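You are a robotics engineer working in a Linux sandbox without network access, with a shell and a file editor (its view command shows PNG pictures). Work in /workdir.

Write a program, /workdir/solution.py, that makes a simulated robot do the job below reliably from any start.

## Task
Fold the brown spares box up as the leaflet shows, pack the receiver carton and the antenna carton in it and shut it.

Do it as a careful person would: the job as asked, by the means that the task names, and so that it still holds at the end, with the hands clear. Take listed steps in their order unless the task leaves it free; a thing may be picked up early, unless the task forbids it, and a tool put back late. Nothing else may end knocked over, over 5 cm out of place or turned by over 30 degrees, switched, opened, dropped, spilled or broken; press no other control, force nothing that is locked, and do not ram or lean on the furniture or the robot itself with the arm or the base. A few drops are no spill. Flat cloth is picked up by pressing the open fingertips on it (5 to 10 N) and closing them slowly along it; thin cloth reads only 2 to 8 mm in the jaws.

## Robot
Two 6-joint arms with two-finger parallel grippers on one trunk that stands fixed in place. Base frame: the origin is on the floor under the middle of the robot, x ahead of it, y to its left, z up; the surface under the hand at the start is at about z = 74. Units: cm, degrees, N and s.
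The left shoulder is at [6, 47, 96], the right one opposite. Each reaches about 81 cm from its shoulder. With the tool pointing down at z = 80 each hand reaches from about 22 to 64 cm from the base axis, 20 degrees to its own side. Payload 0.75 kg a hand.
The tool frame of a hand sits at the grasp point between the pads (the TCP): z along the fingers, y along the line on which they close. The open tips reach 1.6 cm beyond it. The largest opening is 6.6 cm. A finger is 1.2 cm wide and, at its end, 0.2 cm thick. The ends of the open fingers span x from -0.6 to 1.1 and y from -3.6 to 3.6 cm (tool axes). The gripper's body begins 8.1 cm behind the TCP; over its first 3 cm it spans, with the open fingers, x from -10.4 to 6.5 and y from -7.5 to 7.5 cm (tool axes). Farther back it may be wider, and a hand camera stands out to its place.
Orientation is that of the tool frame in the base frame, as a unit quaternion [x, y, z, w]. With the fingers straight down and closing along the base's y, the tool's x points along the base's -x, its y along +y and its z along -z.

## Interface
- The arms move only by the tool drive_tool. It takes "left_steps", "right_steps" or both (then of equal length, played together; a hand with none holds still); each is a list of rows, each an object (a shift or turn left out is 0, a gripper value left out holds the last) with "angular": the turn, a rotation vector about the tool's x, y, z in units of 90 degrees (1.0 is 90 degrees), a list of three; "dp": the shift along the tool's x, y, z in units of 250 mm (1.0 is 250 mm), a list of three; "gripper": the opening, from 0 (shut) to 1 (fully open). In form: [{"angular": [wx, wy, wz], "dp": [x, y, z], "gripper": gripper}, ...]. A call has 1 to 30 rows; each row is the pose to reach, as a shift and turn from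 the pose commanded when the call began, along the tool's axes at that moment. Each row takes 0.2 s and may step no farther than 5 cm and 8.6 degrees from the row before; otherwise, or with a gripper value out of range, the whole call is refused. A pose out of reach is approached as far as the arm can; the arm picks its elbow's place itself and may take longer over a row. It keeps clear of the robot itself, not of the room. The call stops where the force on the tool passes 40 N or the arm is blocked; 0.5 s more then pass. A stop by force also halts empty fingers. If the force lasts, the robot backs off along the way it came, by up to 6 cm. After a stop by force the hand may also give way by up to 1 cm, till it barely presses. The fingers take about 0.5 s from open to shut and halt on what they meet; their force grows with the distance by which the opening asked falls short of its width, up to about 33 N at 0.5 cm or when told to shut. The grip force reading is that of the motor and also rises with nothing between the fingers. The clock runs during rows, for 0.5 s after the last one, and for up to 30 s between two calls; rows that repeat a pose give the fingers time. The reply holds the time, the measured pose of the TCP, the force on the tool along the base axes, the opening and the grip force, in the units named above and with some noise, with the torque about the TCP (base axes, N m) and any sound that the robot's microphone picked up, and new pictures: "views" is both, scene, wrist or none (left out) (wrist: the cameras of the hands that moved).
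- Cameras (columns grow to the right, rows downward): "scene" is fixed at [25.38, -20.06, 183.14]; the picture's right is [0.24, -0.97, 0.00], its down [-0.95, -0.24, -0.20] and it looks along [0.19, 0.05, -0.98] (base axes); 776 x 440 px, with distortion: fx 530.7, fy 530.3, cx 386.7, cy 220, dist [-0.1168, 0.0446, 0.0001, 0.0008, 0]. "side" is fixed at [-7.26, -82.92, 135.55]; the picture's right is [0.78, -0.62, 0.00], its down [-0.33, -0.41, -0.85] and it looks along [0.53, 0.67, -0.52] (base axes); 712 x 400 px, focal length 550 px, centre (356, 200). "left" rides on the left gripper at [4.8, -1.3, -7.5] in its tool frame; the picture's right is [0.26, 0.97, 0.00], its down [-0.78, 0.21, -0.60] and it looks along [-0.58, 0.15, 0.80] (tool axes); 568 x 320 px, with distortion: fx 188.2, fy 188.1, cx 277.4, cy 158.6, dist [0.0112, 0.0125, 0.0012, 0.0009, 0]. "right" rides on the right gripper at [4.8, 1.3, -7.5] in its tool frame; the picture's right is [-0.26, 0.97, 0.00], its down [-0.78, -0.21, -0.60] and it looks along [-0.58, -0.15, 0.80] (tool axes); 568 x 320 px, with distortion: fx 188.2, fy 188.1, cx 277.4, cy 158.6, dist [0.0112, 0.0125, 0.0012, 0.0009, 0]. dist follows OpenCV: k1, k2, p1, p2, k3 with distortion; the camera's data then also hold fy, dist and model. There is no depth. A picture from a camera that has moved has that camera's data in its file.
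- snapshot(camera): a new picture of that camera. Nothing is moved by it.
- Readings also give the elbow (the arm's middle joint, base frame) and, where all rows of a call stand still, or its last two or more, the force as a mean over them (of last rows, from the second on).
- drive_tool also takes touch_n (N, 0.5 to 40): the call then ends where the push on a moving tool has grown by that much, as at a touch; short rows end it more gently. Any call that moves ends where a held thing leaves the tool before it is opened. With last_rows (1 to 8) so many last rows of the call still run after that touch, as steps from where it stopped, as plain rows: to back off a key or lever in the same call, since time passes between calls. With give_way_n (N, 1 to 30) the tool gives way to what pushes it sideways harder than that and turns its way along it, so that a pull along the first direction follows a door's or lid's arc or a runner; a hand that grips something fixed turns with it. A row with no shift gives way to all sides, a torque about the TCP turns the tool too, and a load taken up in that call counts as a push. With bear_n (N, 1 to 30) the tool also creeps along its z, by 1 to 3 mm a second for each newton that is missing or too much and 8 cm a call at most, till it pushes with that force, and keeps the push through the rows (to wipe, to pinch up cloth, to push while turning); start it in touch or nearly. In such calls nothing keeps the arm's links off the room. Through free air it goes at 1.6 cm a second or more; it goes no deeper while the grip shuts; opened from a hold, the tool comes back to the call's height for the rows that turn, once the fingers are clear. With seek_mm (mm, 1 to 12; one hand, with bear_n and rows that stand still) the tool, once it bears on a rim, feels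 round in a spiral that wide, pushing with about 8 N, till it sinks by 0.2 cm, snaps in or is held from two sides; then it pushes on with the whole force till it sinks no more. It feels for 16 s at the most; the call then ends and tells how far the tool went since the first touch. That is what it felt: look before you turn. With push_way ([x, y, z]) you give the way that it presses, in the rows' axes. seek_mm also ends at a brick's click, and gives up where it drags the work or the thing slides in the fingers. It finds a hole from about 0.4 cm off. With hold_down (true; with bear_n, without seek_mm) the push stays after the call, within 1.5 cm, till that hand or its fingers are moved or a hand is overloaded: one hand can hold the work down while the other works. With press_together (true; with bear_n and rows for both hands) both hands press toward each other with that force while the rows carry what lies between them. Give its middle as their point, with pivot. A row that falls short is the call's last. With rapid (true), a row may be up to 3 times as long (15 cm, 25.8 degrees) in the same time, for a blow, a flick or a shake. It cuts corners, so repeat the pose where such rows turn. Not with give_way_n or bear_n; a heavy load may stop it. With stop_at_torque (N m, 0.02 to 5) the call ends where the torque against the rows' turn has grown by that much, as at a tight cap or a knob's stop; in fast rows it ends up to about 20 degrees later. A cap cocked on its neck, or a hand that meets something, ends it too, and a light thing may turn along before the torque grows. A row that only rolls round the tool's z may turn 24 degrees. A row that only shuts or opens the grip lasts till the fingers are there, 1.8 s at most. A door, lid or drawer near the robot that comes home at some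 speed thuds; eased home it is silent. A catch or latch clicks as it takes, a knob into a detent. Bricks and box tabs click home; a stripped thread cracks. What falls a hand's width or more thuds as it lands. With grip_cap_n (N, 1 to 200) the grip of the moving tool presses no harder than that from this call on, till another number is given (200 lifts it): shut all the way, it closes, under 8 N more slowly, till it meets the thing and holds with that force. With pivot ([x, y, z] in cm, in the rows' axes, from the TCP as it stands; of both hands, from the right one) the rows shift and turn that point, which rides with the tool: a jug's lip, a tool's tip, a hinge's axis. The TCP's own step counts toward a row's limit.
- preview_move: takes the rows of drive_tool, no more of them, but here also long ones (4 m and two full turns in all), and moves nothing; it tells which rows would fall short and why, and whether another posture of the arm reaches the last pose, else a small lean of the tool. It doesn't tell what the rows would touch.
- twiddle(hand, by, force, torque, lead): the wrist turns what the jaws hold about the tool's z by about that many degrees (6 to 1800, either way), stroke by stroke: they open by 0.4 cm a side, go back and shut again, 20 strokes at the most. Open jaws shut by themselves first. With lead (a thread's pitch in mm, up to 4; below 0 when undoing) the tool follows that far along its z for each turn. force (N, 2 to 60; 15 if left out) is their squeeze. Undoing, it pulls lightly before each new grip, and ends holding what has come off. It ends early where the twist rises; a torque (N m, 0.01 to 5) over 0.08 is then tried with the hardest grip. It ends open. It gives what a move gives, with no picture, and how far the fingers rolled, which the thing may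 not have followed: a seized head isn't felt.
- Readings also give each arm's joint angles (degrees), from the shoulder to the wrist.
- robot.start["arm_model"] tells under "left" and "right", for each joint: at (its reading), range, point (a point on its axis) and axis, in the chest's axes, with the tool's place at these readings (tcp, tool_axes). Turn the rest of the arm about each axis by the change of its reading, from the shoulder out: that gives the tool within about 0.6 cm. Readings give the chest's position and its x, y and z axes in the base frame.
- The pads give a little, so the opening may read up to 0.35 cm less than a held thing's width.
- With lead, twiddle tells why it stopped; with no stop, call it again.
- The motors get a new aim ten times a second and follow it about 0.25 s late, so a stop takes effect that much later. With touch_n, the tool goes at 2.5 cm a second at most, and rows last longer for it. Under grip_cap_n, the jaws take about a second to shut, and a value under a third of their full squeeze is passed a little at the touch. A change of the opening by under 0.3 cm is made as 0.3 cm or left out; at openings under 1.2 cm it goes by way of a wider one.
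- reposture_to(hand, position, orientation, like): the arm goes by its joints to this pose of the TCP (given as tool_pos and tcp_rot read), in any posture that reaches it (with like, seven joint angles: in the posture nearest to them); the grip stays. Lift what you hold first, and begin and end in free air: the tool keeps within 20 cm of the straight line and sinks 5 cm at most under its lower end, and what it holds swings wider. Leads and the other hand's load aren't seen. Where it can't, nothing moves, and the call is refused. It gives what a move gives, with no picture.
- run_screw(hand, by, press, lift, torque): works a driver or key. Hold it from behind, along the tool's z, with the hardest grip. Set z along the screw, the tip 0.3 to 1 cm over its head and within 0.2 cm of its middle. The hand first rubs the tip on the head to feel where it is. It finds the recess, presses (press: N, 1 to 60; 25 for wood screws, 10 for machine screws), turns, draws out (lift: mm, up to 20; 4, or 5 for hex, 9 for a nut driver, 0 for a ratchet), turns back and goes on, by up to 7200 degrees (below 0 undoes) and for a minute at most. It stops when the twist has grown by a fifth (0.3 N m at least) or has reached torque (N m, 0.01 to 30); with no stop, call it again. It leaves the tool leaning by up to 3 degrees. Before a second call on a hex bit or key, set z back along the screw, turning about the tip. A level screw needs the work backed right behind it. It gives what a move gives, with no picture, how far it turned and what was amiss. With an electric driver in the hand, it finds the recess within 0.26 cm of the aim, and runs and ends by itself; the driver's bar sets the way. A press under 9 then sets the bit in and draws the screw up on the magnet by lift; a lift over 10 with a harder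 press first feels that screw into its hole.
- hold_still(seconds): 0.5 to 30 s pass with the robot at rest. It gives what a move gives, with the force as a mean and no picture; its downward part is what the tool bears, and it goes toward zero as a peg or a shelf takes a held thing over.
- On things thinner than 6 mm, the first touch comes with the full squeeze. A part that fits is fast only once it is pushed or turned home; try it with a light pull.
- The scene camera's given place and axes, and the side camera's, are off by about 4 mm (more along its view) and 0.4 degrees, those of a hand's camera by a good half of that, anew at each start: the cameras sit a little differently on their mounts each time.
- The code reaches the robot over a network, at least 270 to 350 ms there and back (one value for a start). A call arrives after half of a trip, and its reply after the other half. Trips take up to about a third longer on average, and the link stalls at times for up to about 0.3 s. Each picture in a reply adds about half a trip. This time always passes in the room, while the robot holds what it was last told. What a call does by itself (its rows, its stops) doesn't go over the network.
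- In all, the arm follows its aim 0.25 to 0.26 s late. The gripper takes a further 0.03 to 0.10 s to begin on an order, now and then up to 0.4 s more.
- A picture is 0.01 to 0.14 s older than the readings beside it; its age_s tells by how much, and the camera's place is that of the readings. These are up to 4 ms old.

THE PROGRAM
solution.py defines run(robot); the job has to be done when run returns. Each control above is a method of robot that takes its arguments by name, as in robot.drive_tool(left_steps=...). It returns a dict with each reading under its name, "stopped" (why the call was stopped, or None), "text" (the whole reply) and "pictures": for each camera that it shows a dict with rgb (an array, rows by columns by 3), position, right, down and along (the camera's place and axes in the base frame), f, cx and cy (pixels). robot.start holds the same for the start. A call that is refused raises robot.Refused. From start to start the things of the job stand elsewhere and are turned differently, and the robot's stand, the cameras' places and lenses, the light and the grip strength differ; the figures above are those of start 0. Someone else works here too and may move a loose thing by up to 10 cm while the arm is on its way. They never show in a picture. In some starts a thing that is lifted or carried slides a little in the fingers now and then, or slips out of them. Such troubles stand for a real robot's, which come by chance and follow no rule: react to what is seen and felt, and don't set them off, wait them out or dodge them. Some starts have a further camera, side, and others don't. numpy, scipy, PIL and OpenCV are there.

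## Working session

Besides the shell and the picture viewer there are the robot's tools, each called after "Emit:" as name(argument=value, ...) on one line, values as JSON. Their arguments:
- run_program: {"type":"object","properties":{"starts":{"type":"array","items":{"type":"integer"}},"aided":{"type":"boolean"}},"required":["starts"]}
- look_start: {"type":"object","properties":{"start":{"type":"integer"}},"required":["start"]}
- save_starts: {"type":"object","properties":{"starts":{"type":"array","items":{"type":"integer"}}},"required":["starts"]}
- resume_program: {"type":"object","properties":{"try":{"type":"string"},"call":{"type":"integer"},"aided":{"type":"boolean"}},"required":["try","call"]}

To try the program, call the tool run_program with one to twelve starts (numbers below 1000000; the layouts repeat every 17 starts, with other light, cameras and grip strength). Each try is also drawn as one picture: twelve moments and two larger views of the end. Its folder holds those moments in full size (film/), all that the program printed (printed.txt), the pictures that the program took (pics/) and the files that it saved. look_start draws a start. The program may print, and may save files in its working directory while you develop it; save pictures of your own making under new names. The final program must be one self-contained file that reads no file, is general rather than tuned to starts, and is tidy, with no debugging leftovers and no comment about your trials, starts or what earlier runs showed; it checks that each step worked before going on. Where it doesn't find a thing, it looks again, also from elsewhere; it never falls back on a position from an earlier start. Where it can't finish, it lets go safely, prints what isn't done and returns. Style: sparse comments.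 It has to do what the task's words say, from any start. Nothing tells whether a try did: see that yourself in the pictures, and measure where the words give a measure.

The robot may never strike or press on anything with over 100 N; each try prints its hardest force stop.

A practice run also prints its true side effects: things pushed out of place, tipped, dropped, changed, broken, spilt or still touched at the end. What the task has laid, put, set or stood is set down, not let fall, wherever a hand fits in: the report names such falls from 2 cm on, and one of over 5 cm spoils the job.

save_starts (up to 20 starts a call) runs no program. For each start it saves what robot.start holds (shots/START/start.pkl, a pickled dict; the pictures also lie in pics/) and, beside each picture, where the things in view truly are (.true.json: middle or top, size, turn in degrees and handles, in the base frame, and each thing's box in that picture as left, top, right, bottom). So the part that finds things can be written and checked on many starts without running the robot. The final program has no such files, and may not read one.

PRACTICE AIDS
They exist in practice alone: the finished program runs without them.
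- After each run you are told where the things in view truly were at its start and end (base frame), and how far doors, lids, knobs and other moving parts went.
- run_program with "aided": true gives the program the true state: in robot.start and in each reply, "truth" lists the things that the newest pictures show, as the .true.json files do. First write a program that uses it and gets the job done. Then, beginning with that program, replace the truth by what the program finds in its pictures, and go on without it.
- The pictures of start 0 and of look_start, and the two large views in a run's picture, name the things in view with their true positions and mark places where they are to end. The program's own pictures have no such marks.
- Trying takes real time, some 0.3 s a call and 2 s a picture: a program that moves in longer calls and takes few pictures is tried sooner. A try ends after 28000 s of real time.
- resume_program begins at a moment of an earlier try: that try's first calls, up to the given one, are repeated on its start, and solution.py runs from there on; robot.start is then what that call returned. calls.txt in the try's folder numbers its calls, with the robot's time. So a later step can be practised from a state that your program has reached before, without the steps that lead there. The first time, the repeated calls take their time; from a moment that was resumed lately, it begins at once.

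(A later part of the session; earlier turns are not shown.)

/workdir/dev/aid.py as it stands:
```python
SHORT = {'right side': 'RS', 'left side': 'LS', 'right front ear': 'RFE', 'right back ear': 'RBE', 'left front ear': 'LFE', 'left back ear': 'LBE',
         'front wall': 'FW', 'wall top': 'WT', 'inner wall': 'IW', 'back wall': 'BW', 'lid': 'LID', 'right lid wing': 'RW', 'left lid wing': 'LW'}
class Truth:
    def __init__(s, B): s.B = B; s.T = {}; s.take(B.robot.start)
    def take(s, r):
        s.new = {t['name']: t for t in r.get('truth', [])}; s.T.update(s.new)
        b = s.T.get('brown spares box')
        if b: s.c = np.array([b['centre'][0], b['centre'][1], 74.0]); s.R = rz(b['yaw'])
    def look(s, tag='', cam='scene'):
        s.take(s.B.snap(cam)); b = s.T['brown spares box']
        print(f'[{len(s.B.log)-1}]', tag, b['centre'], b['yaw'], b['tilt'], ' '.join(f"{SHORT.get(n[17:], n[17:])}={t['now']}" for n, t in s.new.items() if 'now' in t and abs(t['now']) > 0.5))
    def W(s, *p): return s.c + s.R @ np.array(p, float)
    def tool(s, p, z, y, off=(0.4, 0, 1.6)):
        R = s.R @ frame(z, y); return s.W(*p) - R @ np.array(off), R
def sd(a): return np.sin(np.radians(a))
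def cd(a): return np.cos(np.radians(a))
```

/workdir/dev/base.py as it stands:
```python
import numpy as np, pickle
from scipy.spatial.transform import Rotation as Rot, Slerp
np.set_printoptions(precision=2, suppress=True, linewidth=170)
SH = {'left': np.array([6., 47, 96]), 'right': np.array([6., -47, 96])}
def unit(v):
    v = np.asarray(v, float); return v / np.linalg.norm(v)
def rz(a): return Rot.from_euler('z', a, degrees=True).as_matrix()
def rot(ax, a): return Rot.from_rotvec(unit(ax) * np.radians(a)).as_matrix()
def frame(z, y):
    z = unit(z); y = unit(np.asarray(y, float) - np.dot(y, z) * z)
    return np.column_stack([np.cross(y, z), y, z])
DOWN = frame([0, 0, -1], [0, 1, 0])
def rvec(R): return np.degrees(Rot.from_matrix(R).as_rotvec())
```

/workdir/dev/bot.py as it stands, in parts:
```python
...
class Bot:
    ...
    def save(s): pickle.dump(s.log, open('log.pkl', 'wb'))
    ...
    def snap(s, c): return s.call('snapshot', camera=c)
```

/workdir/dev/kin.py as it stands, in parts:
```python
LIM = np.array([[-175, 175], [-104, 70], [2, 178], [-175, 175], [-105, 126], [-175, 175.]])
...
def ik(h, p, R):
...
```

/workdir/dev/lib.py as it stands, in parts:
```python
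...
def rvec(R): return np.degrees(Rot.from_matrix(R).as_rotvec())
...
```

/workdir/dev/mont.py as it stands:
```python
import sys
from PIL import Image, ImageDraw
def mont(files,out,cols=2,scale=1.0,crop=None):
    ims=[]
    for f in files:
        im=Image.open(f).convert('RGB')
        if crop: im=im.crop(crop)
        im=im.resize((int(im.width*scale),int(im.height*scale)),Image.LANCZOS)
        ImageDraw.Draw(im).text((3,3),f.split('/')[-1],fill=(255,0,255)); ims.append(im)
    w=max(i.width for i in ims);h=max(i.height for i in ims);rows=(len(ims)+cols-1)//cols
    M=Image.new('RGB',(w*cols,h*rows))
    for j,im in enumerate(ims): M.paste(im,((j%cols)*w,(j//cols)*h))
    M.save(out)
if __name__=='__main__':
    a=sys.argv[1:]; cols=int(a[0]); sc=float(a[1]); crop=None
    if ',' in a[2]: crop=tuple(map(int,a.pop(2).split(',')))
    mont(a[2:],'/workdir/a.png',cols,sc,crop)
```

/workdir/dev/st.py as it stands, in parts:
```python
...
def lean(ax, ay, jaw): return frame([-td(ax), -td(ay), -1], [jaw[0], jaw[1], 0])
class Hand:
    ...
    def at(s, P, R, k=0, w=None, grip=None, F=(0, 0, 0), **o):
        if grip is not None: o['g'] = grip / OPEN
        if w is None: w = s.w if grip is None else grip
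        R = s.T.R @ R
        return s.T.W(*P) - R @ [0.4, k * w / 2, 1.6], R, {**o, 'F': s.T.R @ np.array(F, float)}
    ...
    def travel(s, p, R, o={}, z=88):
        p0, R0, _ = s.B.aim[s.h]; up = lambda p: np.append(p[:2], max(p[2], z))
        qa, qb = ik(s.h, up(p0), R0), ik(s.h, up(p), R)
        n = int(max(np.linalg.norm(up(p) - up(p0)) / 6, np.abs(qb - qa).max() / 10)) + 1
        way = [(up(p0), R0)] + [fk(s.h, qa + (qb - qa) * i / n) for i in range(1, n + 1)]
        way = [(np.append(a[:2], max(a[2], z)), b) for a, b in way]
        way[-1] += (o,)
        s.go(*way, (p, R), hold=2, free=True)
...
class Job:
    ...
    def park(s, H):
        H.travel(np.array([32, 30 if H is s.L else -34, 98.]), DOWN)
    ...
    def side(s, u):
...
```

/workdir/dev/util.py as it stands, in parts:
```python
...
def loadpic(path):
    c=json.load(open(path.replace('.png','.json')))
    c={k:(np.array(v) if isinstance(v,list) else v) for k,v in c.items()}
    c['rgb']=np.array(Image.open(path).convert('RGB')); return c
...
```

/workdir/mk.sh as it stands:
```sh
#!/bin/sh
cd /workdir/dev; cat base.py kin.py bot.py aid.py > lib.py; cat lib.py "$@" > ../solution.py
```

View /workdir/a.png

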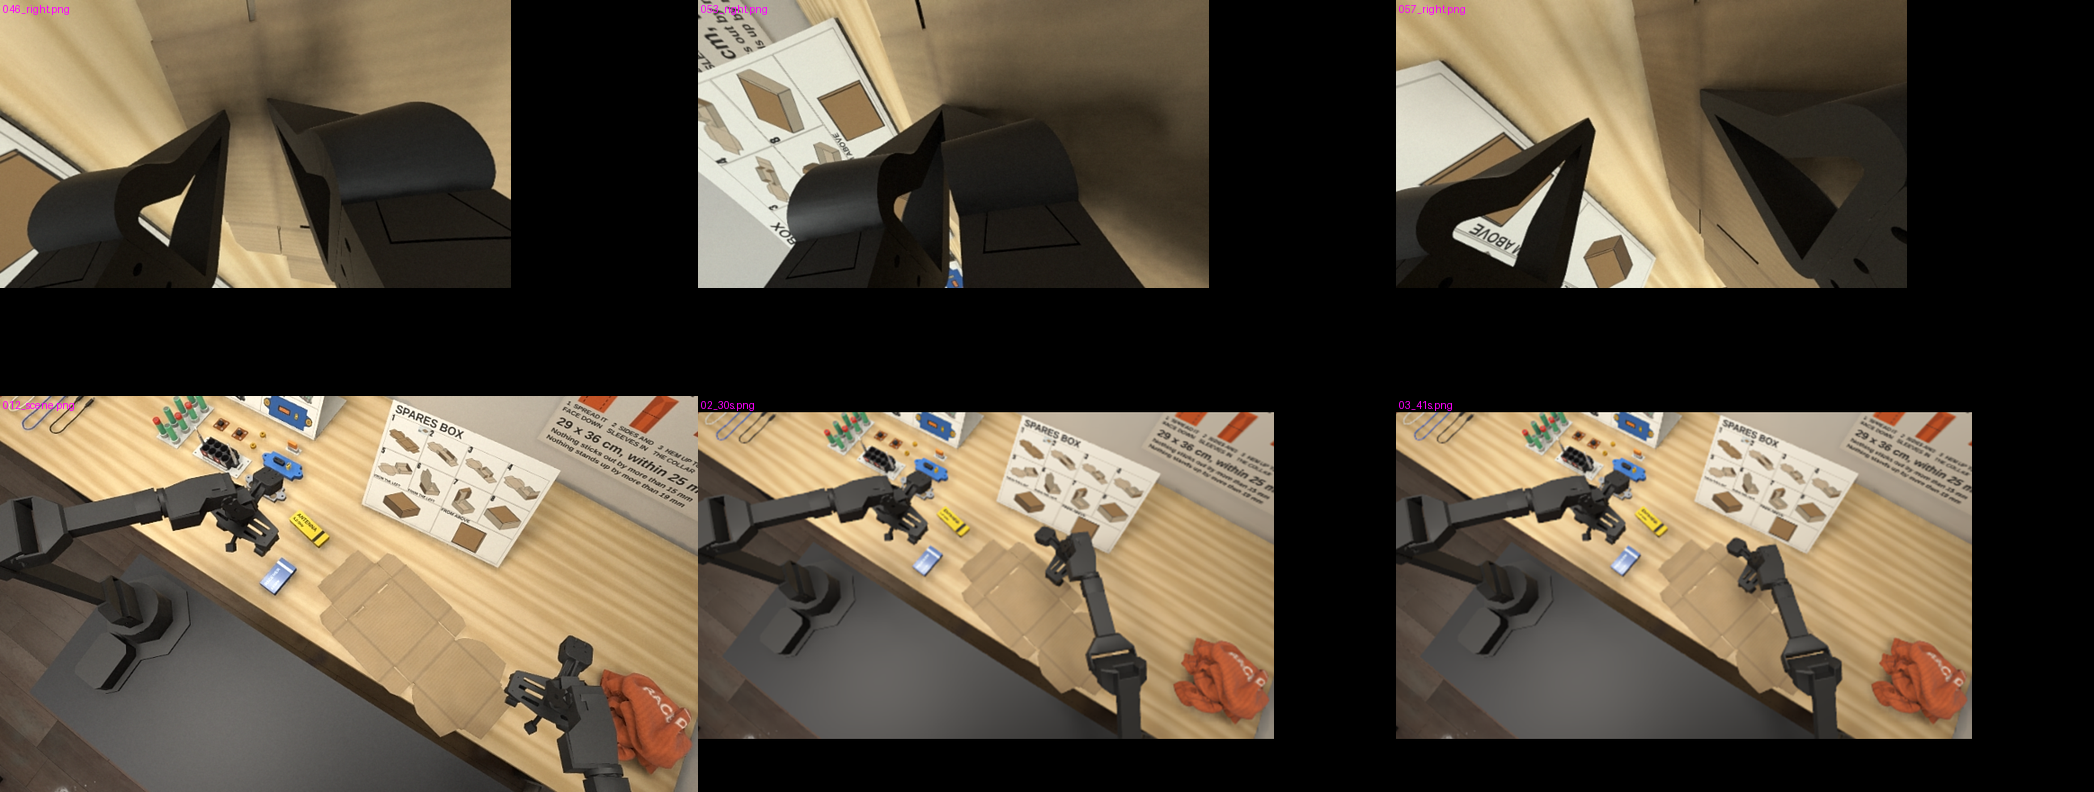

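```bash
cd /workdir; python3 dev/mont.py 3 0.85 shots/{1,3,4,6,8,9,12,13,15}/pics/000_scene.png; cat dev/util.py; cat shots/1/pics/000_right.json | head -c 900
```

```text
import json,glob,pickle,numpy as np,cv2
from PIL import Image
np.set_printoptions(precision=2, suppress=True, linewidth=170)
def loadpic(path):
    c=json.load(open(path.replace('.png','.json')))
    c={k:(np.array(v) if isinstance(v,list) else v) for k,v in c.items()}
    c['rgb']=np.array(Image.open(path).convert('RGB')); return c
def proj(c,P):
    P=np.asarray(P,float)-c['position']; z=P@c['along']; x=P@c['right']/z; y=P@c['down']/z
    d=c.get('dist')
    if d is not None:
        r=x*x+y*y; k=1+d[0]*r+d[1]*r*r+d[4]*r**3
        x,y=x*k+2*d[2]*x*y+d[3]*(r+2*x*x), y*k+d[2]*(r+2*y*y)+2*d[3]*x*y
    return np.stack([c['cx']+c['f']*x,c['cy']+c.get('fy',c['f'])*y],-1)
def truth(i):
    T={}
    for f in glob.glob(f'/workdir/shots/{i}/pics/*.true.json'):
        for t in json.load(open(f))['things']: T[t['name']]=t
    return T
def rz(a):
    a=np.radians(a);return np.array([[np.cos(a),-np.sin(a),0],[np.sin(a),np.cos(a),0],[0,0,1]])
{"position": [34.98, -11.42, 104.29], "right": [0.2481, 0.9685, -0.0211], "down": [0.7869, -0.1888, 0.5875], "along": [0.5649, -0.1624, -0.809], "f": 188.2, "cx": 277.4, "cy": 158.6, "fy": 188.1, "dist": [0.0112, 0.0125, 0.0012, 0.0009, 0], "model": "radial", "age_s": 0.082}
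```

View /workdir/a.png

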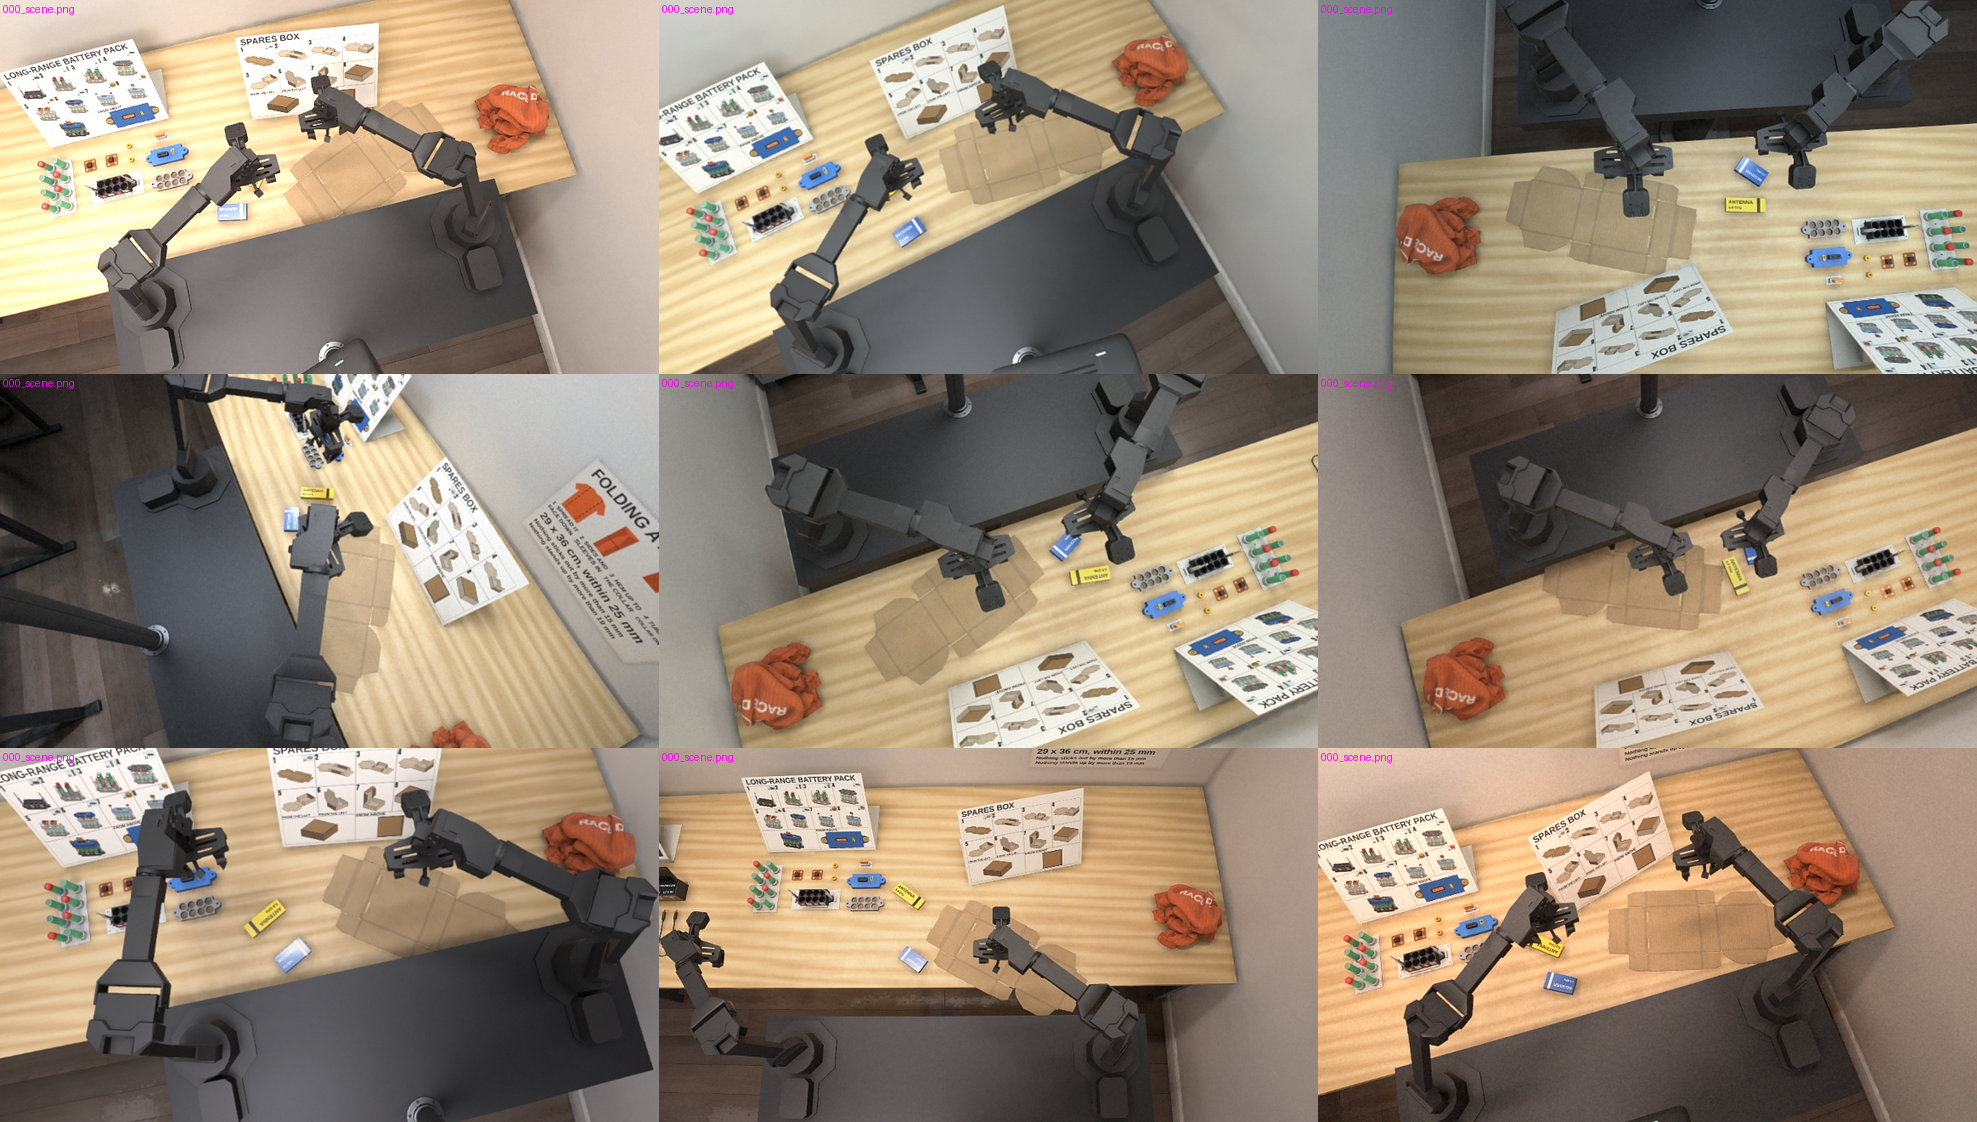

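```bash
cd /workdir; cat > dev/vis.py <<'EOF'
import cv2
from scipy.ndimage import map_coordinates
TABLE, CARD = 74.0, 0.3
def mirror(poly, u, v=1): return [(u * x, v * y) for x, y in poly]
def band(w0, y0, w1, y1): return [(w0, y0), (w1, y1), (-w1, y1), (-w0, y0)]
# Flat blank: name -> (parent, outline); an outline's last and first corner span its crease.
PANELS = {'base': (None, band(8.15, -8.7, 8.15, 8.65)),
          'front': ('base', band(8.15, -8.7, 8.15, -14.38)), 'top': ('front', band(7.75, -14.38, 7.75, -15.1)),
          'inner': ('top', band(7.75, -15.1, 7.5, -20.6)), 'back': ('base', band(8.15, 8.65, 8.15, 14.36)),
          'lid': ('back', band(7.7, 14.36, 7.7, 30.7)), 'flap': ('lid', band(7.2, 30.7, 6.1, 35.6))}
for u in (1, -1):
    PANELS['side', u] = 'base', mirror([(8.15, -8.35), (13.85, -8.35), (13.85, 8.35), (8.15, 8.35)], u)
    PANELS['wing', u] = 'lid', mirror([(7.7, 15.1), (9.7, 16.2), (11.4, 18.3), (12.6, 20.4), (12.6, 28.1), (7.7, 29.9)], u)
    for v in (1, -1):
        PANELS['ear', u, v] = ('side', u), mirror([(8.45, 8.35), (8.45, 14.3), (12.7, 14.3), (13.65, 12.3), (13.65, 8.35)], u, v)
def rim(poly):
    """Per edge of a convex outline: start, end and outward normal."""
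    a = np.array([(*c, 0.) for c in poly]); b = np.roll(a, -1, 0)
    n = np.cross(b - a, Z); n /= np.linalg.norm(n, axis=1)[:, None]
    return a, b, n * np.sign(np.sum(n * (a - a.mean(0)), 1))[:, None]
RIMS = {k: rim(poly) for k, (_, poly) in PANELS.items()}
def covers(k, Q, margin=0):
    a, _, n = RIMS[k]
    return np.all(Q @ n.T - np.sum(a * n, 1) < margin, -1)
def cut_points(k, step=0.6):
    out = []
    for a, b, n in list(zip(*RIMS[k]))[:-1] if k != 'base' else []:
        m = int(np.linalg.norm(b - a) / step)
        P = a + (b - a) * ((np.arange(m) + 0.5) / max(m, 1))[:, None]
        P = P[~np.any([covers(j, P + 0.05 * n, 0.01) for j in PANELS if j != k], 0)]
        if k == 'inner' and n[1] < -0.9: P[(abs(P[:, 0]) > 2.9) & (abs(P[:, 0]) < 6), 1] -= 0.3
        out += [(p, unit(b - a), n) for p in P]
    return np.array(out).reshape(-1, 3, 3)
CUTS = {k: cut_points(k) for k in PANELS}
class Blank:
    """The box's place on the table and the angles of its creases."""
    def __init__(s, x, y, yaw, fold=None): s.x, s.y, s.yaw, s.fold = x, y, yaw, dict(fold or {})
    @property
    def c(s): return np.array([s.x, s.y, TABLE])
    @property
    def R(s): return rz(s.yaw)
    def W(s, *p): return s.c + s.R @ np.array(p, float)
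    def frames(s):
        F = {'base': (s.R, s.c + CARD / 2 * Z)}
        for k, (parent, _) in PANELS.items():
            if parent:
                a, _, n = RIMS[k]; R, t = F[parent]
                H = rot(np.cross(Z, n[-1]), s.fold.get(k, 0))
                F[k] = R @ H, t + R @ (a[0] - H @ a[0])
        return F
    def depth(s, eye, P, F, skip=None):
        """For the rays from the eye through P: the nearest panel's distance, with P at 1."""
        best = np.full(len(P), np.inf)
        for k, (R, t) in F.items():
            if k == skip: continue
            e, d = R.T @ (eye - t), (P - eye) @ R
            m = -e[2] / np.where(abs(d[:, 2]) < 1e-9, 1e-9, d[:, 2])
            best = np.where((m > 0) & (m < best) & covers(k, e + m[:, None] * d), m, best)
        return best
    def outline(s, eye, panels=PANELS, clear=0.6):
        """Points (panel, flat place, along, outward) of the cut edges that are seen against the table."""
        F = s.frames(); out = []
        for k in panels:
            if not len(CUTS[k]): continue
            R, t = F[k]; P, T, N = CUTS[k].transpose(1, 0, 2)
            ray = P - R.T @ (eye - t); side = np.cross(ray, T)
            side *= np.sign(np.sum(side * N, 1))[:, None] / np.linalg.norm(side, axis=1)[:, None]
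            P = P + np.sign(side[:, 2:]) * Z * CARD / 2
            seen = np.all([np.isinf(s.depth(eye, (P + d * side) @ R.T + t, F, k)) for d in (0.1, clear)], 0)
            out += [(k, P[seen], T[seen], side[seen])]
        return out
    def place(s, edges):
        F = s.frames()
        return [np.vstack([e[i] @ F[e[0]][0].T + (F[e[0]][1] if i == 1 else 0) for e in edges]) for i in (1, 2, 3)]
class View:
    def __init__(s, pic):
        s.rgb = np.asarray(pic['rgb'])[..., :3].astype(np.float32)
        s.p = np.array(pic['position'], float)
        s.R = Rot.from_matrix(np.column_stack([pic['right'], pic['down'], pic['along']])).as_matrix()
        s.f = np.array([pic['f'], pic.get('fy', pic['f'])]); s.c = np.array([pic['cx'], pic['cy']])
        s.dist = np.zeros(5) if pic.get('dist') is None else np.array(pic['dist'], float)
        s.lum = np.log(cv2.GaussianBlur(s.rgb[..., 0] + s.rgb[..., 1], (0, 0), 0.7) + 20)
    def project(s, P, p=None, R=None):
        Q = (P - (s.p if p is None else p)) @ (s.R if R is None else R)
        z = np.maximum(Q[..., 2], 0.3 * np.linalg.norm(Q, axis=-1)); x, y = Q[..., 0] / z, Q[..., 1] / z
        k1, k2, p1, p2, k3 = s.dist; r = x * x + y * y; k = 1 + r * (k1 + r * (k2 + r * k3))
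        x, y = x * k + 2 * p1 * x * y + p2 * (r + 2 * x * x), y * k + p1 * (r + 2 * y * y) + 2 * p2 * x * y
        return np.stack([x, y], -1) * s.f + s.c
    def sample(s, img, uv):
        return map_coordinates(img, [uv[..., 1], uv[..., 0]], order=1, cval=np.nan)
    def normals(s, P, T, N):
        uv = s.project(P); t = s.project(P + 0.05 * T) - uv; t /= np.linalg.norm(t, axis=1)[:, None] + 1e-9
        n = t[:, ::-1] * [1, -1]
        return uv, t, n * np.sign(np.sum(n * (s.project(P + 0.05 * N) - uv), 1))[:, None]
    def find_edges(s, P, T, N, reach):
        """Where the picture steps from card to brighter table near each point: pixel, normal, found."""
        uv, t, n = s.normals(P, T, N); d = np.arange(-reach - 3, reach + 3.1, 0.5)
        line = uv[:, None] + d[:, None] * n[:, None]
        L = np.mean([s.sample(s.lum, line + a * t[:, None]) for a in (-1.5, 0, 1.5)], 0)
        rise = np.nan_to_num(L[:, 8:-4] - L[:, 4:-8]); lo, hi = L[:, :-12], L[:, 12:]
        rise[~((hi - lo > 0.02) & (lo > np.nanmedian(s.lum) - 0.75))] = 0
        i = np.clip(np.argmax(np.minimum(rise, 0.25) + 0.1 * rise - 0.03 * abs(d[6:-6]) / reach, 1), 1, rise.shape[1] - 2)
        a, b, c = (rise[np.arange(len(i)), i + j] for j in (-1, 0, 1))
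        shift = d[6:-6][i] + 0.25 * np.clip((a - c) / np.minimum(a - 2 * b + c, -1e-6), -2, 2)
        return uv + shift[:, None] * n, n, (b > 0.035) & (a > 0) & (c > 0)
def solve(residual, x, prior, scale, rounds=4):
    """Robust Gauss-Newton; prior holds each unknown's spread about zero."""
    for _ in range(rounds):
        r = residual(x); J = np.column_stack([(residual(x + 1e-3 * e) - r) / 1e-3 for e in np.eye(len(x))])
        w = 1 / (1 + (r / scale) ** 2) ** 2
        x = x - np.linalg.solve(J.T @ (J * w[:, None]) + np.diag(1 / prior ** 2), J.T @ (w * r) + x / prior ** 2)
    return x, residual(x)
def turn(v): return Rot.from_rotvec(np.radians(v)).as_matrix()
def aim_camera(view, box, search=8):
    """Corrects the view's pose till the known blank lies where it is seen; returns the points that fit."""
    P, T, N = box.place(box.outline(view.p)); R0 = view.R
    if search:
        blur = cv2.GaussianBlur(view.lum, (0, 0), 2); best = -1
        uv, t, n = view.normals(P, T, N)
        for a in np.arange(-search, search + 0.1, 1):
            for b in np.arange(-search, search + 0.1, 1):
                for c in (-search / 2, 0, search / 2):
                    R = R0 @ turn([a, b, c]); uv = view.project(P, R=R)
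                    step = np.nan_to_num(view.sample(blur, uv + 3 * n) - view.sample(blur, uv - 3 * n))
                    score = np.sum(np.clip(step, -0.12, 0.12) * (abs(step) < 0.6))
                    if score > best: best, view.R = score, R
    for reach in (8, 6, 4, 3, 2):
        P, T, N = box.place(box.outline(view.p))
        uv, n, ok = view.find_edges(P, T, N, reach); P, uv, n = P[ok], uv[ok], n[ok]
        x, r = solve(lambda x: np.sum((view.project(P, view.p + x[:3], view.R @ turn(x[3:])) - uv) * n, 1),
                     np.zeros(6), np.array([1, 1, 1, 3, 3, 3.]), reach / 2)
        view.p, view.R = view.p + x[:3], view.R @ turn(x[3:])
    ok = abs(r) < 1.2
    return P[ok], uv[ok], n[ok], r[ok]
EOF
cat >> dev/base.py <<'EOF'
X, Y, Z = np.eye(3)
def sd(a): return np.sin(np.radians(a))
def cd(a): return np.cos(np.radians(a))
def td(a): return np.tan(np.radians(a))
EOF
sed -i 's/cat base.py kin.py bot.py aid.py/cat base.py kin.py bot.py vis.py aid.py/' mk.sh
cat > dev/e7.py <<'EOF'
def run(robot):
    J = Job(robot); L, R, T, B = J.L, J.R, J.T, J.B
    rng = np.random.default_rng(1)
    try:
        for H, O in ((R, L), (L, R)):
            J.park(O); n = 0
            while n < 18:
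                jaw = [(1, 0), (-1, 0), (0, -1)][n % 3]
                P = np.array([rng.uniform(-8, 8), rng.uniform(-8, 8) - 12 * (jaw[0] == -1) * 0 + 9 * jaw[0] + (4 if H is R else -4), rng.uniform(8, 20)])
                p, Rm, o = H.at(P, lean(rng.uniform(-25, 25), rng.uniform(-25, 25), jaw), grip=6.6)
                q = ik(H.h, p, Rm); w = p - 20 * Rm[:, 2]
                if np.linalg.norm(w - SH[H.h]) > 57.5 or np.any(q < LIM[:, 0] + 5) or np.any(q > LIM[:, 1] - 5) or p[0] < 31: continue
                H.travel(p, Rm, o, z=90); T.take(B.snap(H.h)); n += 1
            J.park(H)
        T.look()
    finally:
        B.save()
EOF
./mk.sh st.py e7.py; python3 -c "import solution"
```

```text
(no output)
```

Emit:
run_program(starts=[10,14], aided=true)

```text
start 10: the program ran to its end; ended at 315 s after 103 calls; force stops 0; side effects: none; picture: runs/016_start10/film.png
truly, at the start (base frame, cm): brown spares box middle [40.5, 1.8, 74.1], turned 164.0 degrees; receiver carton middle [33.3, 29.1, 74.8], turned -5.0 degrees; brown spares box inside top [40.5, 1.6, 74.3], turned 164.0 degrees; antenna carton middle [49.5, 30.0, 74.8], turned -103.0 degrees; brown spares box back wall middle [37.4, -9.3, 74.1], turned to -0.0 degrees (shut 90.0, open 0.0); brown spares box right back ear middle [26.9, -6.0, 74.1], turned to 0.0 degrees (shut 90.0, open 0.0); brown spares box right side middle [29.9, 4.8, 74.1], turned to -0.0 degrees (shut 90.0, open 0.0); brown spares box left back ear middle [48.0, -12.1, 74.1], turned to 0.0 degrees (shut 90.0, open 0.0); brown spares box left side middle [51.1, -1.3, 74.1], turned to -0.0 degrees (shut 90.0, open 0.0); brown spares box lid middle [34.3, -19.9, 74.1], turned to 0.0 degrees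 (shut 90.0, open 0.0); brown spares box right lid wing middle [24.7, -17.5, 74.1], turned to 0.0 degrees (shut 90.0, open 0.0); brown spares box front wall middle [43.7, 12.8, 74.1], turned to -0.0 degrees (shut 90.0, open 0.0); brown spares box right front ear middle [33.1, 15.6, 74.1], turned to -0.0 degrees (shut 90.0, open 0.0); brown spares box wall top middle [44.6, 15.9, 74.1], turned to -0.0 degrees (shut 90.0, open 0.0); brown spares box left lid wing middle [43.8, -23.0, 74.1], turned to 0.0 degrees (shut 90.0, open 0.0); brown spares box left front ear middle [54.2, 9.5, 74.1], turned to -0.0 degrees (shut 90.0, open 0.0)
truly, at the end (base frame, cm): brown spares box middle [40.5, 1.8, 74.1], turned 164.0 degrees; receiver carton middle [33.3, 29.1, 74.8], turned -5.0 degrees; brown spares box inside top [40.5, 1.6, 74.3], turned 164.0 degrees; antenna carton middle [49.5, 30.0, 74.8], turned -103.0 degrees; brown spares box lid flap middle [31.4, -30.0, 74.1], turned to 0.0 degrees (shut 90.0, open 0.0); brown spares box right front ear middle [33.1, 15.6, 74.1], turned to -0.0 degrees (shut 90.0, open 0.0); brown spares box lid middle [34.3, -19.9, 74.1], turned to 0.0 degrees (shut 90.0, open 0.0); brown spares box left lid wing middle [43.8, -23.0, 74.1], turned to 0.0 degrees (shut 90.0, open 0.0); brown spares box inner wall middle [45.5, 18.9, 74.1], turned to 0.0 degrees (shut 90.0, open 0.0); brown spares box right lid wing middle [24.7, -17.5, 74.1], turned to 0.0 degrees (shut 90.0, open 0.0); brown spares box wall top middle [44.6, 15.9, 74.1], turned to -0.0 degrees (shut 90.0, open 0.0); brown spares box front wall middle [43.7, 12.8, 74.1], turned to -0.0 degrees (shut 90.0, open 0.0); brown spares box right side middle [29.9, 4.8, 74.1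], turned to -0.0 degrees (shut 90.0, open 0.0); brown spares box back wall middle [37.4, -9.3, 74.1], turned to -0.0 degrees (shut 90.0, open 0.0); brown spares box left back ear middle [48.0, -12.1, 74.1], turned to 0.0 degrees (shut 90.0, open 0.0); grey cell spacer middle [54.0, 48.5, 75.0], turned -90.0 degrees
truly, parts that move: brown spares box back wall turns from 90 (shut) to 0 (open) degrees: -0 at the start, -0 to -0 on the way, -0 at the end; brown spares box right back ear turns from 90 (shut) to 0 (open) degrees: 0 at the start, 0 to 0 on the way, 0 at the end; brown spares box right side turns from 90 (shut) to 0 (open) degrees: -0 at the start, -0 to -0 on the way, -0 at the end; brown spares box left back ear turns from 90 (shut) to 0 (open) degrees: 0 at the start, 0 to 0 on the way, 0 at the end; brown spares box left side turns from 90 (shut) to 0 (open) degrees: -0 at the start, -0 to -0 on the way, -0 at the end; brown spares box lid turns from 90 (shut) to 0 (open) degrees: 0 at the start, 0 to 0 on the way, 0 at the end; brown spares box right lid wing turns from 90 (shut) to 0 (open) degrees: 0 at the start, 0 to 0 on the way, 0 at the end; brown spares box front wall turns from 90 (shut) to 0 (open) degrees: -0 at the start, -0 to -0 on the way, -0 at the end
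[103]  [40.5, 1.8, 74.1] 164.0 0

start 14: the program ran to its end; ended at 305 s after 103 calls; force stops 0; side effects: none; picture: runs/016_start14/film.png
truly, at the start (base frame, cm): brown spares box middle [34.6, -10.9, 74.1], turned 158.0 degrees; receiver carton middle [28.8, 16.6, 74.8], turned 61.0 degrees; brown spares box inside top [34.5, -11.0, 74.3], turned 158.0 degrees; antenna carton middle [42.6, 17.2, 74.8], turned 126.0 degrees; brown spares box right front ear middle [28.7, 3.7, 74.1], turned to -0.0 degrees (shut 90.0, open 0.0); brown spares box back wall middle [30.3, -21.5, 74.1], turned to -0.0 degrees (shut 90.0, open 0.0); brown spares box left back ear middle [40.5, -25.4, 74.1], turned to 0.0 degrees (shut 90.0, open 0.0); brown spares box inner wall middle [41.4, 5.7, 74.1], turned to -0.0 degrees (shut 90.0, open 0.0); brown spares box left side middle [44.8, -15.0, 74.1], turned to -0.0 degrees (shut 90.0, open 0.0); brown spares box wall top middle [40.2, 2.8, 74.1], turned to -0.0 degrees (shut 90.0, open 0.0); brown spares box front wall middle [39.0, -0.2, 74.1], turned to -0.0 degrees (shut 90.0, open 0.0); brown spares box lid middle [26.1, -31.7, 74.1], turned to -0.0 degrees (shut 90.0, open 0.0); brown spares box left lid wing middle [35.2, -35.8, 74.1], turned to 0.0 degrees (shut 90.0, open 0.0); brown spares box right back ear middle [20.2, -17.1, 74.1], turned to 0.0 degrees (shut 90.0, open 0.0); brown spares box right side middle [24.4, -6.7, 74.1], turned to -0.0 degrees (shut 90.0, open 0.0); brown spares box left front ear middle [49.1, -4.6, 74.1], turned to -0.0 degrees (shut 90.0, open 0.0)
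truly, at the end (base frame, cm): brown spares box middle [34.6, -10.9, 74.1], turned 158.0 degrees; receiver carton middle [28.8, 16.6, 74.8], turned 61.0 degrees; brown spares box inside top [34.5, -11.0, 74.3], turned 158.0 degrees; antenna carton middle [42.6, 17.2, 74.8], turned 126.0 degrees; brown spares box left lid wing middle [35.2, -35.8, 74.1], turned to 0.0 degrees (shut 90.0, open 0.0); brown spares box lid middle [26.1, -31.7, 74.1], turned to -0.0 degrees (shut 90.0, open 0.0); brown spares box lid flap middle [22.1, -41.5, 74.1], turned to 0.0 degrees (shut 90.0, open 0.0); brown spares box left back ear middle [40.5, -25.4, 74.1], turned to 0.0 degrees (shut 90.0, open 0.0); brown spares box back wall middle [30.3, -21.5, 74.1], turned to -0.0 degrees (shut 90.0, open 0.0); brown spares box right lid wing middle [16.8, -28.3, 74.1], turned to 0.0 degrees (shut 90.0, open 0.0); grey cell spacer middle [49.0, 33.5, 75.0], turned -90.0 degrees; brown spares box right back ear middle [20.2, -17.1, 74.1], turned to 0.0 degrees (shut 90.0, open 0.0); brown spares box left side middle [44.8, -15.0, 74.1], turned to -0.0 degrees (shut 90.0, open 0.0); blue pack lid middle [57.7, 33.5, 75.7], turned -90.0 degrees; brown spares box inner wall middle [41.4, 5.7, 74.1], turned to -0.0 degrees (shut 90.0, open 0.0); brown spares box right front ear middle [28.7, 3.7, 74.1], turned to -0.0 degrees (shut 90.0, open 0.0)
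truly, parts that move: brown spares box right front ear turns from 90 (shut) to 0 (open) degrees: -0 at the start, -0 to -0 on the way, -0 at the end; brown spares box back wall turns from 90 (shut) to 0 (open) degrees: -0 at the start, -0 to -0 on the way, -0 at the end; brown spares box left back ear turns from 90 (shut) to 0 (open) degrees: 0 at the start, 0 to 0 on the way, 0 at the end; brown spares box inner wall turns from 90 (shut) to 0 (open) degrees: -0 at the start, -0 to -0 on the way, -0 at the end; brown spares box left side turns from 90 (shut) to 0 (open) degrees: -0 at the start, -0 to -0 on the way, -0 at the end; brown spares box wall top turns from 90 (shut) to 0 (open) degrees: -0 at the start, -0 to -0 on the way, -0 at the end; brown spares box front wall turns from 90 (shut) to 0 (open) degrees: -0 at the start, -0 to -0 on the way, -0 at the end; brown spares box lid turns from 90 (shut) to 0 (open) degrees: -0 at the start, -0 to -0 on the way, -0 at the end
[103]  [34.6, -10.9, 74.1] 158.0 0
```

```bash
cd /workdir
cat > dev/cal.py <<'EOF'
import sys,glob; sys.path.insert(0,'/workdir/dev')
from lib import *
from util import loadpic
def shots(run):
    L=pickle.load(open(run+'/log.pkl','rb')); files=[f for f in sorted(glob.glob(run+'/pics/*.png')) if not f.split('/')[-1].startswith('000')]
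    out=[]; last={}; i=0
    for j,(n,a,r,cmd,aim) in enumerate(L):
        last={**last,**r}
        if j and r['cams']:
            for c in r['cams']:
                out.append((j,c,files[i],dict(last),cmd)); assert c in files[i],(c,files[i]); i+=1
    return out
def draw(v,box,uv=None,s=2):
    im=cv2.resize(v.rgb.astype(np.uint8),None,fx=s,fy=s,interpolation=cv2.INTER_CUBIC)
    P,T,N=box.place(box.outline(v.p))
    for q in v.project(P): cv2.circle(im,tuple(np.int32((q+.5)*s-.5)),1,(255,0,255),-1)
    if uv is not None:
        for q in uv: cv2.circle(im,tuple(np.int32((q+.5)*s-.5)),1,(0,255,0),-1)
    return im
def tile(ims,cols,out='/workdir/a.png'):
    h=max(i.shape[0] for i in ims); w=max(i.shape[1] for i in ims); M=np.zeros(((len(ims)+cols-1)//cols*h,cols*w,3),np.uint8)
    for j,i in enumerate(ims): M[j//cols*h:j//cols*h+i.shape[0],j%cols*w:j%cols*w+i.shape[1]]=i
    cv2.imwrite(out,M[...,::-1])
if __name__=='__main__':
    import time
    run=sys.argv[1]; box=Blank(*map(float,sys.argv[2:5])); ims=[]; data=[]
    for j,c,f,last,cmd in shots(run):
        v=View(loadpic(f)); p0,R0=v.p.copy(),v.R.copy(); t=time.time()
        P,uv,n,r=aim_camera(v,box,8 if c!='scene' else 1)
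        if c!='scene':
            p=np.array(last[c+'_tool_pos']); R=Rot.from_quat(last[c+'_tcp_rot']).as_matrix(); D=v.R@R0.T
            tip=p+1.6*R[:,2]; dt=v.p+D@(tip-p0)-tip
            print(j,c[0],len(r),'%.2f'%r.std(),'tip',dt,'rot(tool)',np.round(R.T@rvec(D),1),'q',np.round(ik(c,p,R)))
            data.append((c,p,R,p0,R0,v.p,v.R,P,uv,n,cmd[c],v.f,v.c,v.dist))
        else: print(c,len(r),r.std(),v.p-p0,rvec(v.R@R0.T),time.time()-t)
        ims.append(draw(v,box,uv,1))
    pickle.dump(data,open(run+'/cal.pkl','wb'))
    tile(ims[0:36:3],3)
EOF
python3 dev/cal.py runs/016_start10 40.5 1.8 164
```

```text
3 r 115 0.34 tip [0.46 0.78 0.35] rot(tool) [ 3.9  0.1 -4.4] q [ 58.  23. 104. -28.  59.  -2.]
6 r 40 0.47 tip [-1.45 -1.79  0.21] rot(tool) [-9.7 10.3 -1.4] q [ 51.  52.  49.  26.  66. 146.]
9 r 86 0.35 tip [-0.18 -0.42 -0.62] rot(tool) [ 2.4 -2.1 -4.6] q [45. 26. 87. 21. 60. 54.]
11 r 131 0.29 tip [-0.31  0.06 -0.65] rot(tool) [ 2.   3.7 -3.9] q [ 40.  24.  86.  25.  69. -46.]
15 r 108 0.20 tip [0.01 0.37 0.32] rot(tool) [-3.9 -1.  -4.2] q [ 56.  43.  63. -17.  65. 169.]
18 r 75 0.24 tip [-0.32 -0.35 -0.05] rot(tool) [ 0.6 -2.9 -4.9] q [54. 33. 69.  2. 60. 69.]
20 r 128 0.31 tip [0.4  0.62 0.31] rot(tool) [ 4.2  1.  -3.3] q [ 61.  31.  84. -17.  74.  -9.]
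23 r 116 0.36 tip [ 0.04 -0.17  0.04] rot(tool) [-3.9 -1.  -3.2] q [ 62.  41.  50.  -6.  78. 169.]
25 r 74 0.38 tip [-1.07  0.15  1.16] rot(tool) [-1.7 -6.5 -3. ] q [ 60.  44.  59. -20.  95.  81.]
28 r 125 0.33 tip [ 0.07  0.13 -0.32] rot(tool) [ 3.5  3.1 -2.4] q [ 44.  36.  66.   8.  88. -31.]
31 r 93 0.33 tip [-0.   -0.09 -0.51] rot(tool) [-3.4 -2.6 -3.4] q [ 55.  37.  63.  14.  73. 157.]
33 r 81 0.35 tip [-1.4  -0.45  2.62] rot(tool) [-4.3 -5.2 -2.8] q [ 55.  46.  49. -24. 100.  74.]
35 r 122 0.37 tip [0.33 0.58 0.17] rot(tool) [ 4.3  1.3 -3. ] q [ 59.  33.  76. -13.  78. -12.]
38 r 117 0.31 tip [-0.01  0.14  0.02] rot(tool) [-3.8 -1.2 -4.1] q [ 60.  34.  67.  -7.  66. 168.]
40 r 55 0.31 tip [-0.31  2.11 -3.82] rot(tool) [-3.  -8.3 -0.7] q [ 63.  34.  74. -14.  53.  83.]
43 r 101 0.31 tip [-0.03 -0.46 -0.55] rot(tool) [ 3.5  2.5 -2.2] q [ 50.  43.  65.  18.  91. -25.]
46 r 103 0.32 tip [-0.21 -0.27 -0.28] rot(tool) [-2.9 -1.8 -4.4] q [ 51.  44.  62.   3.  60. 156.]
48 r 77 0.32 tip [0.15 0.27 0.28] rot(tool) [-0.3 -2.9 -5.5] q [ 64.  26.  96. -17.  48.  89.]
52 l 90 0.39 tip [0.09 0.08 0.13] rot(tool) [ 0.2 -0.5  3.2] q [ 45.  35.  83.  17.  44. 111.]
55 l 145 0.33 tip [-0.32  0.24  0.01] rot(tool) [-1.4  0.9  2.8] q [ 27.  37.  64.  22.  83. -83.]
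58 l 86 0.24 tip [ 0.24 -0.62  0.07] rot(tool) [-1.4 -0.7  2.5] q [ 64.  41.  56. -15.  86.  50.]
61 l 109 0.38 tip [-0.06 -0.03  0.15] rot(tool) [ 0.8 -0.2  3.5] q [ 66.  39.  74.  -8.  50. 146.]
65 l 129 0.30 tip [-0.25  0.29 -0.13] rot(tool) [-1.2  0.9  2.8] q [ 29.  37.  77.  25.  78. -88.]
68 l 62 0.23 tip [-0.56 -0.22  0.31] rot(tool) [-1.  -1.6  3.3] q [ 43.  41.  70. -10.  54.  32.]
71 l 109 0.26 tip [ 0.17 -0.3   0.19] rot(tool) [ 0.5 -0.5  3.1] q [ 62.  40.  55. -20.  76. 138.]
74 l 144 0.31 tip [ 0.24 -0.18 -0.05] rot(tool) [-0.7 -0.1  3.7] q [ 50.   8. 108.  -2.  42. -53.]
76 l 104 0.39 tip [ 0.1  -0.43  0.24] rot(tool) [-1.3 -0.4  2.1] q [ 53.  47.  52.  -3. 103.  35.]
78 l 106 0.29 tip [-0.06 -0.12  0.2 ] rot(tool) [ 0.6 -0.5  3.4] q [ 48.  31.  75.  -1.  49. 125.]
81 l 142 0.29 tip [-0.33  0.2   0.23] rot(tool) [-1.6  0.6  3.2] q [ 35.  38.  75.   5.  58. -73.]
84 l 78 0.39 tip [ 0.13 -0.29  0.17] rot(tool) [-1.2 -0.6  2.4] q [52. 53. 50. -3. 96. 35.]
87 l 108 0.34 tip [ 0.05 -0.17  0.13] rot(tool) [ 0.5 -0.7  3.2] q [ 54.  24.  82.   6.  56. 127.]
90 l 166 0.36 tip [-0.2   0.05  0.16] rot(tool) [-1.  -0.1  3.6] q [ 41.  12. 116.  -7.  29. -58.]
93 l 91 0.31 tip [-0.04 -0.42  0.16] rot(tool) [-1.  -0.8  3.2] q [60. 35. 72. -7. 63. 47.]
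95 l 90 0.31 tip [ 0.07 -0.37  0.31] rot(tool) [-0.2 -1.1  3.4] q [ 50.  22. 102.  22.  37. 111.]
98 l 155 0.36 tip [-0.16  0.17 -0.04] rot(tool) [-1.2  0.8  2.9] q [ 35.  23.  84.  12.  76. -75.]
101 l 47 0.20 tip [-0.55 -0.18  0.32] rot(tool) [-0.2 -1.9  3.5] q [ 53.  41.  73. -28.  65.  52.]
scene 234 0.31193383845263895 [ 0.96 -1.19  0.41] [0.72 0.2  0.09] 0.12154054641723633
```

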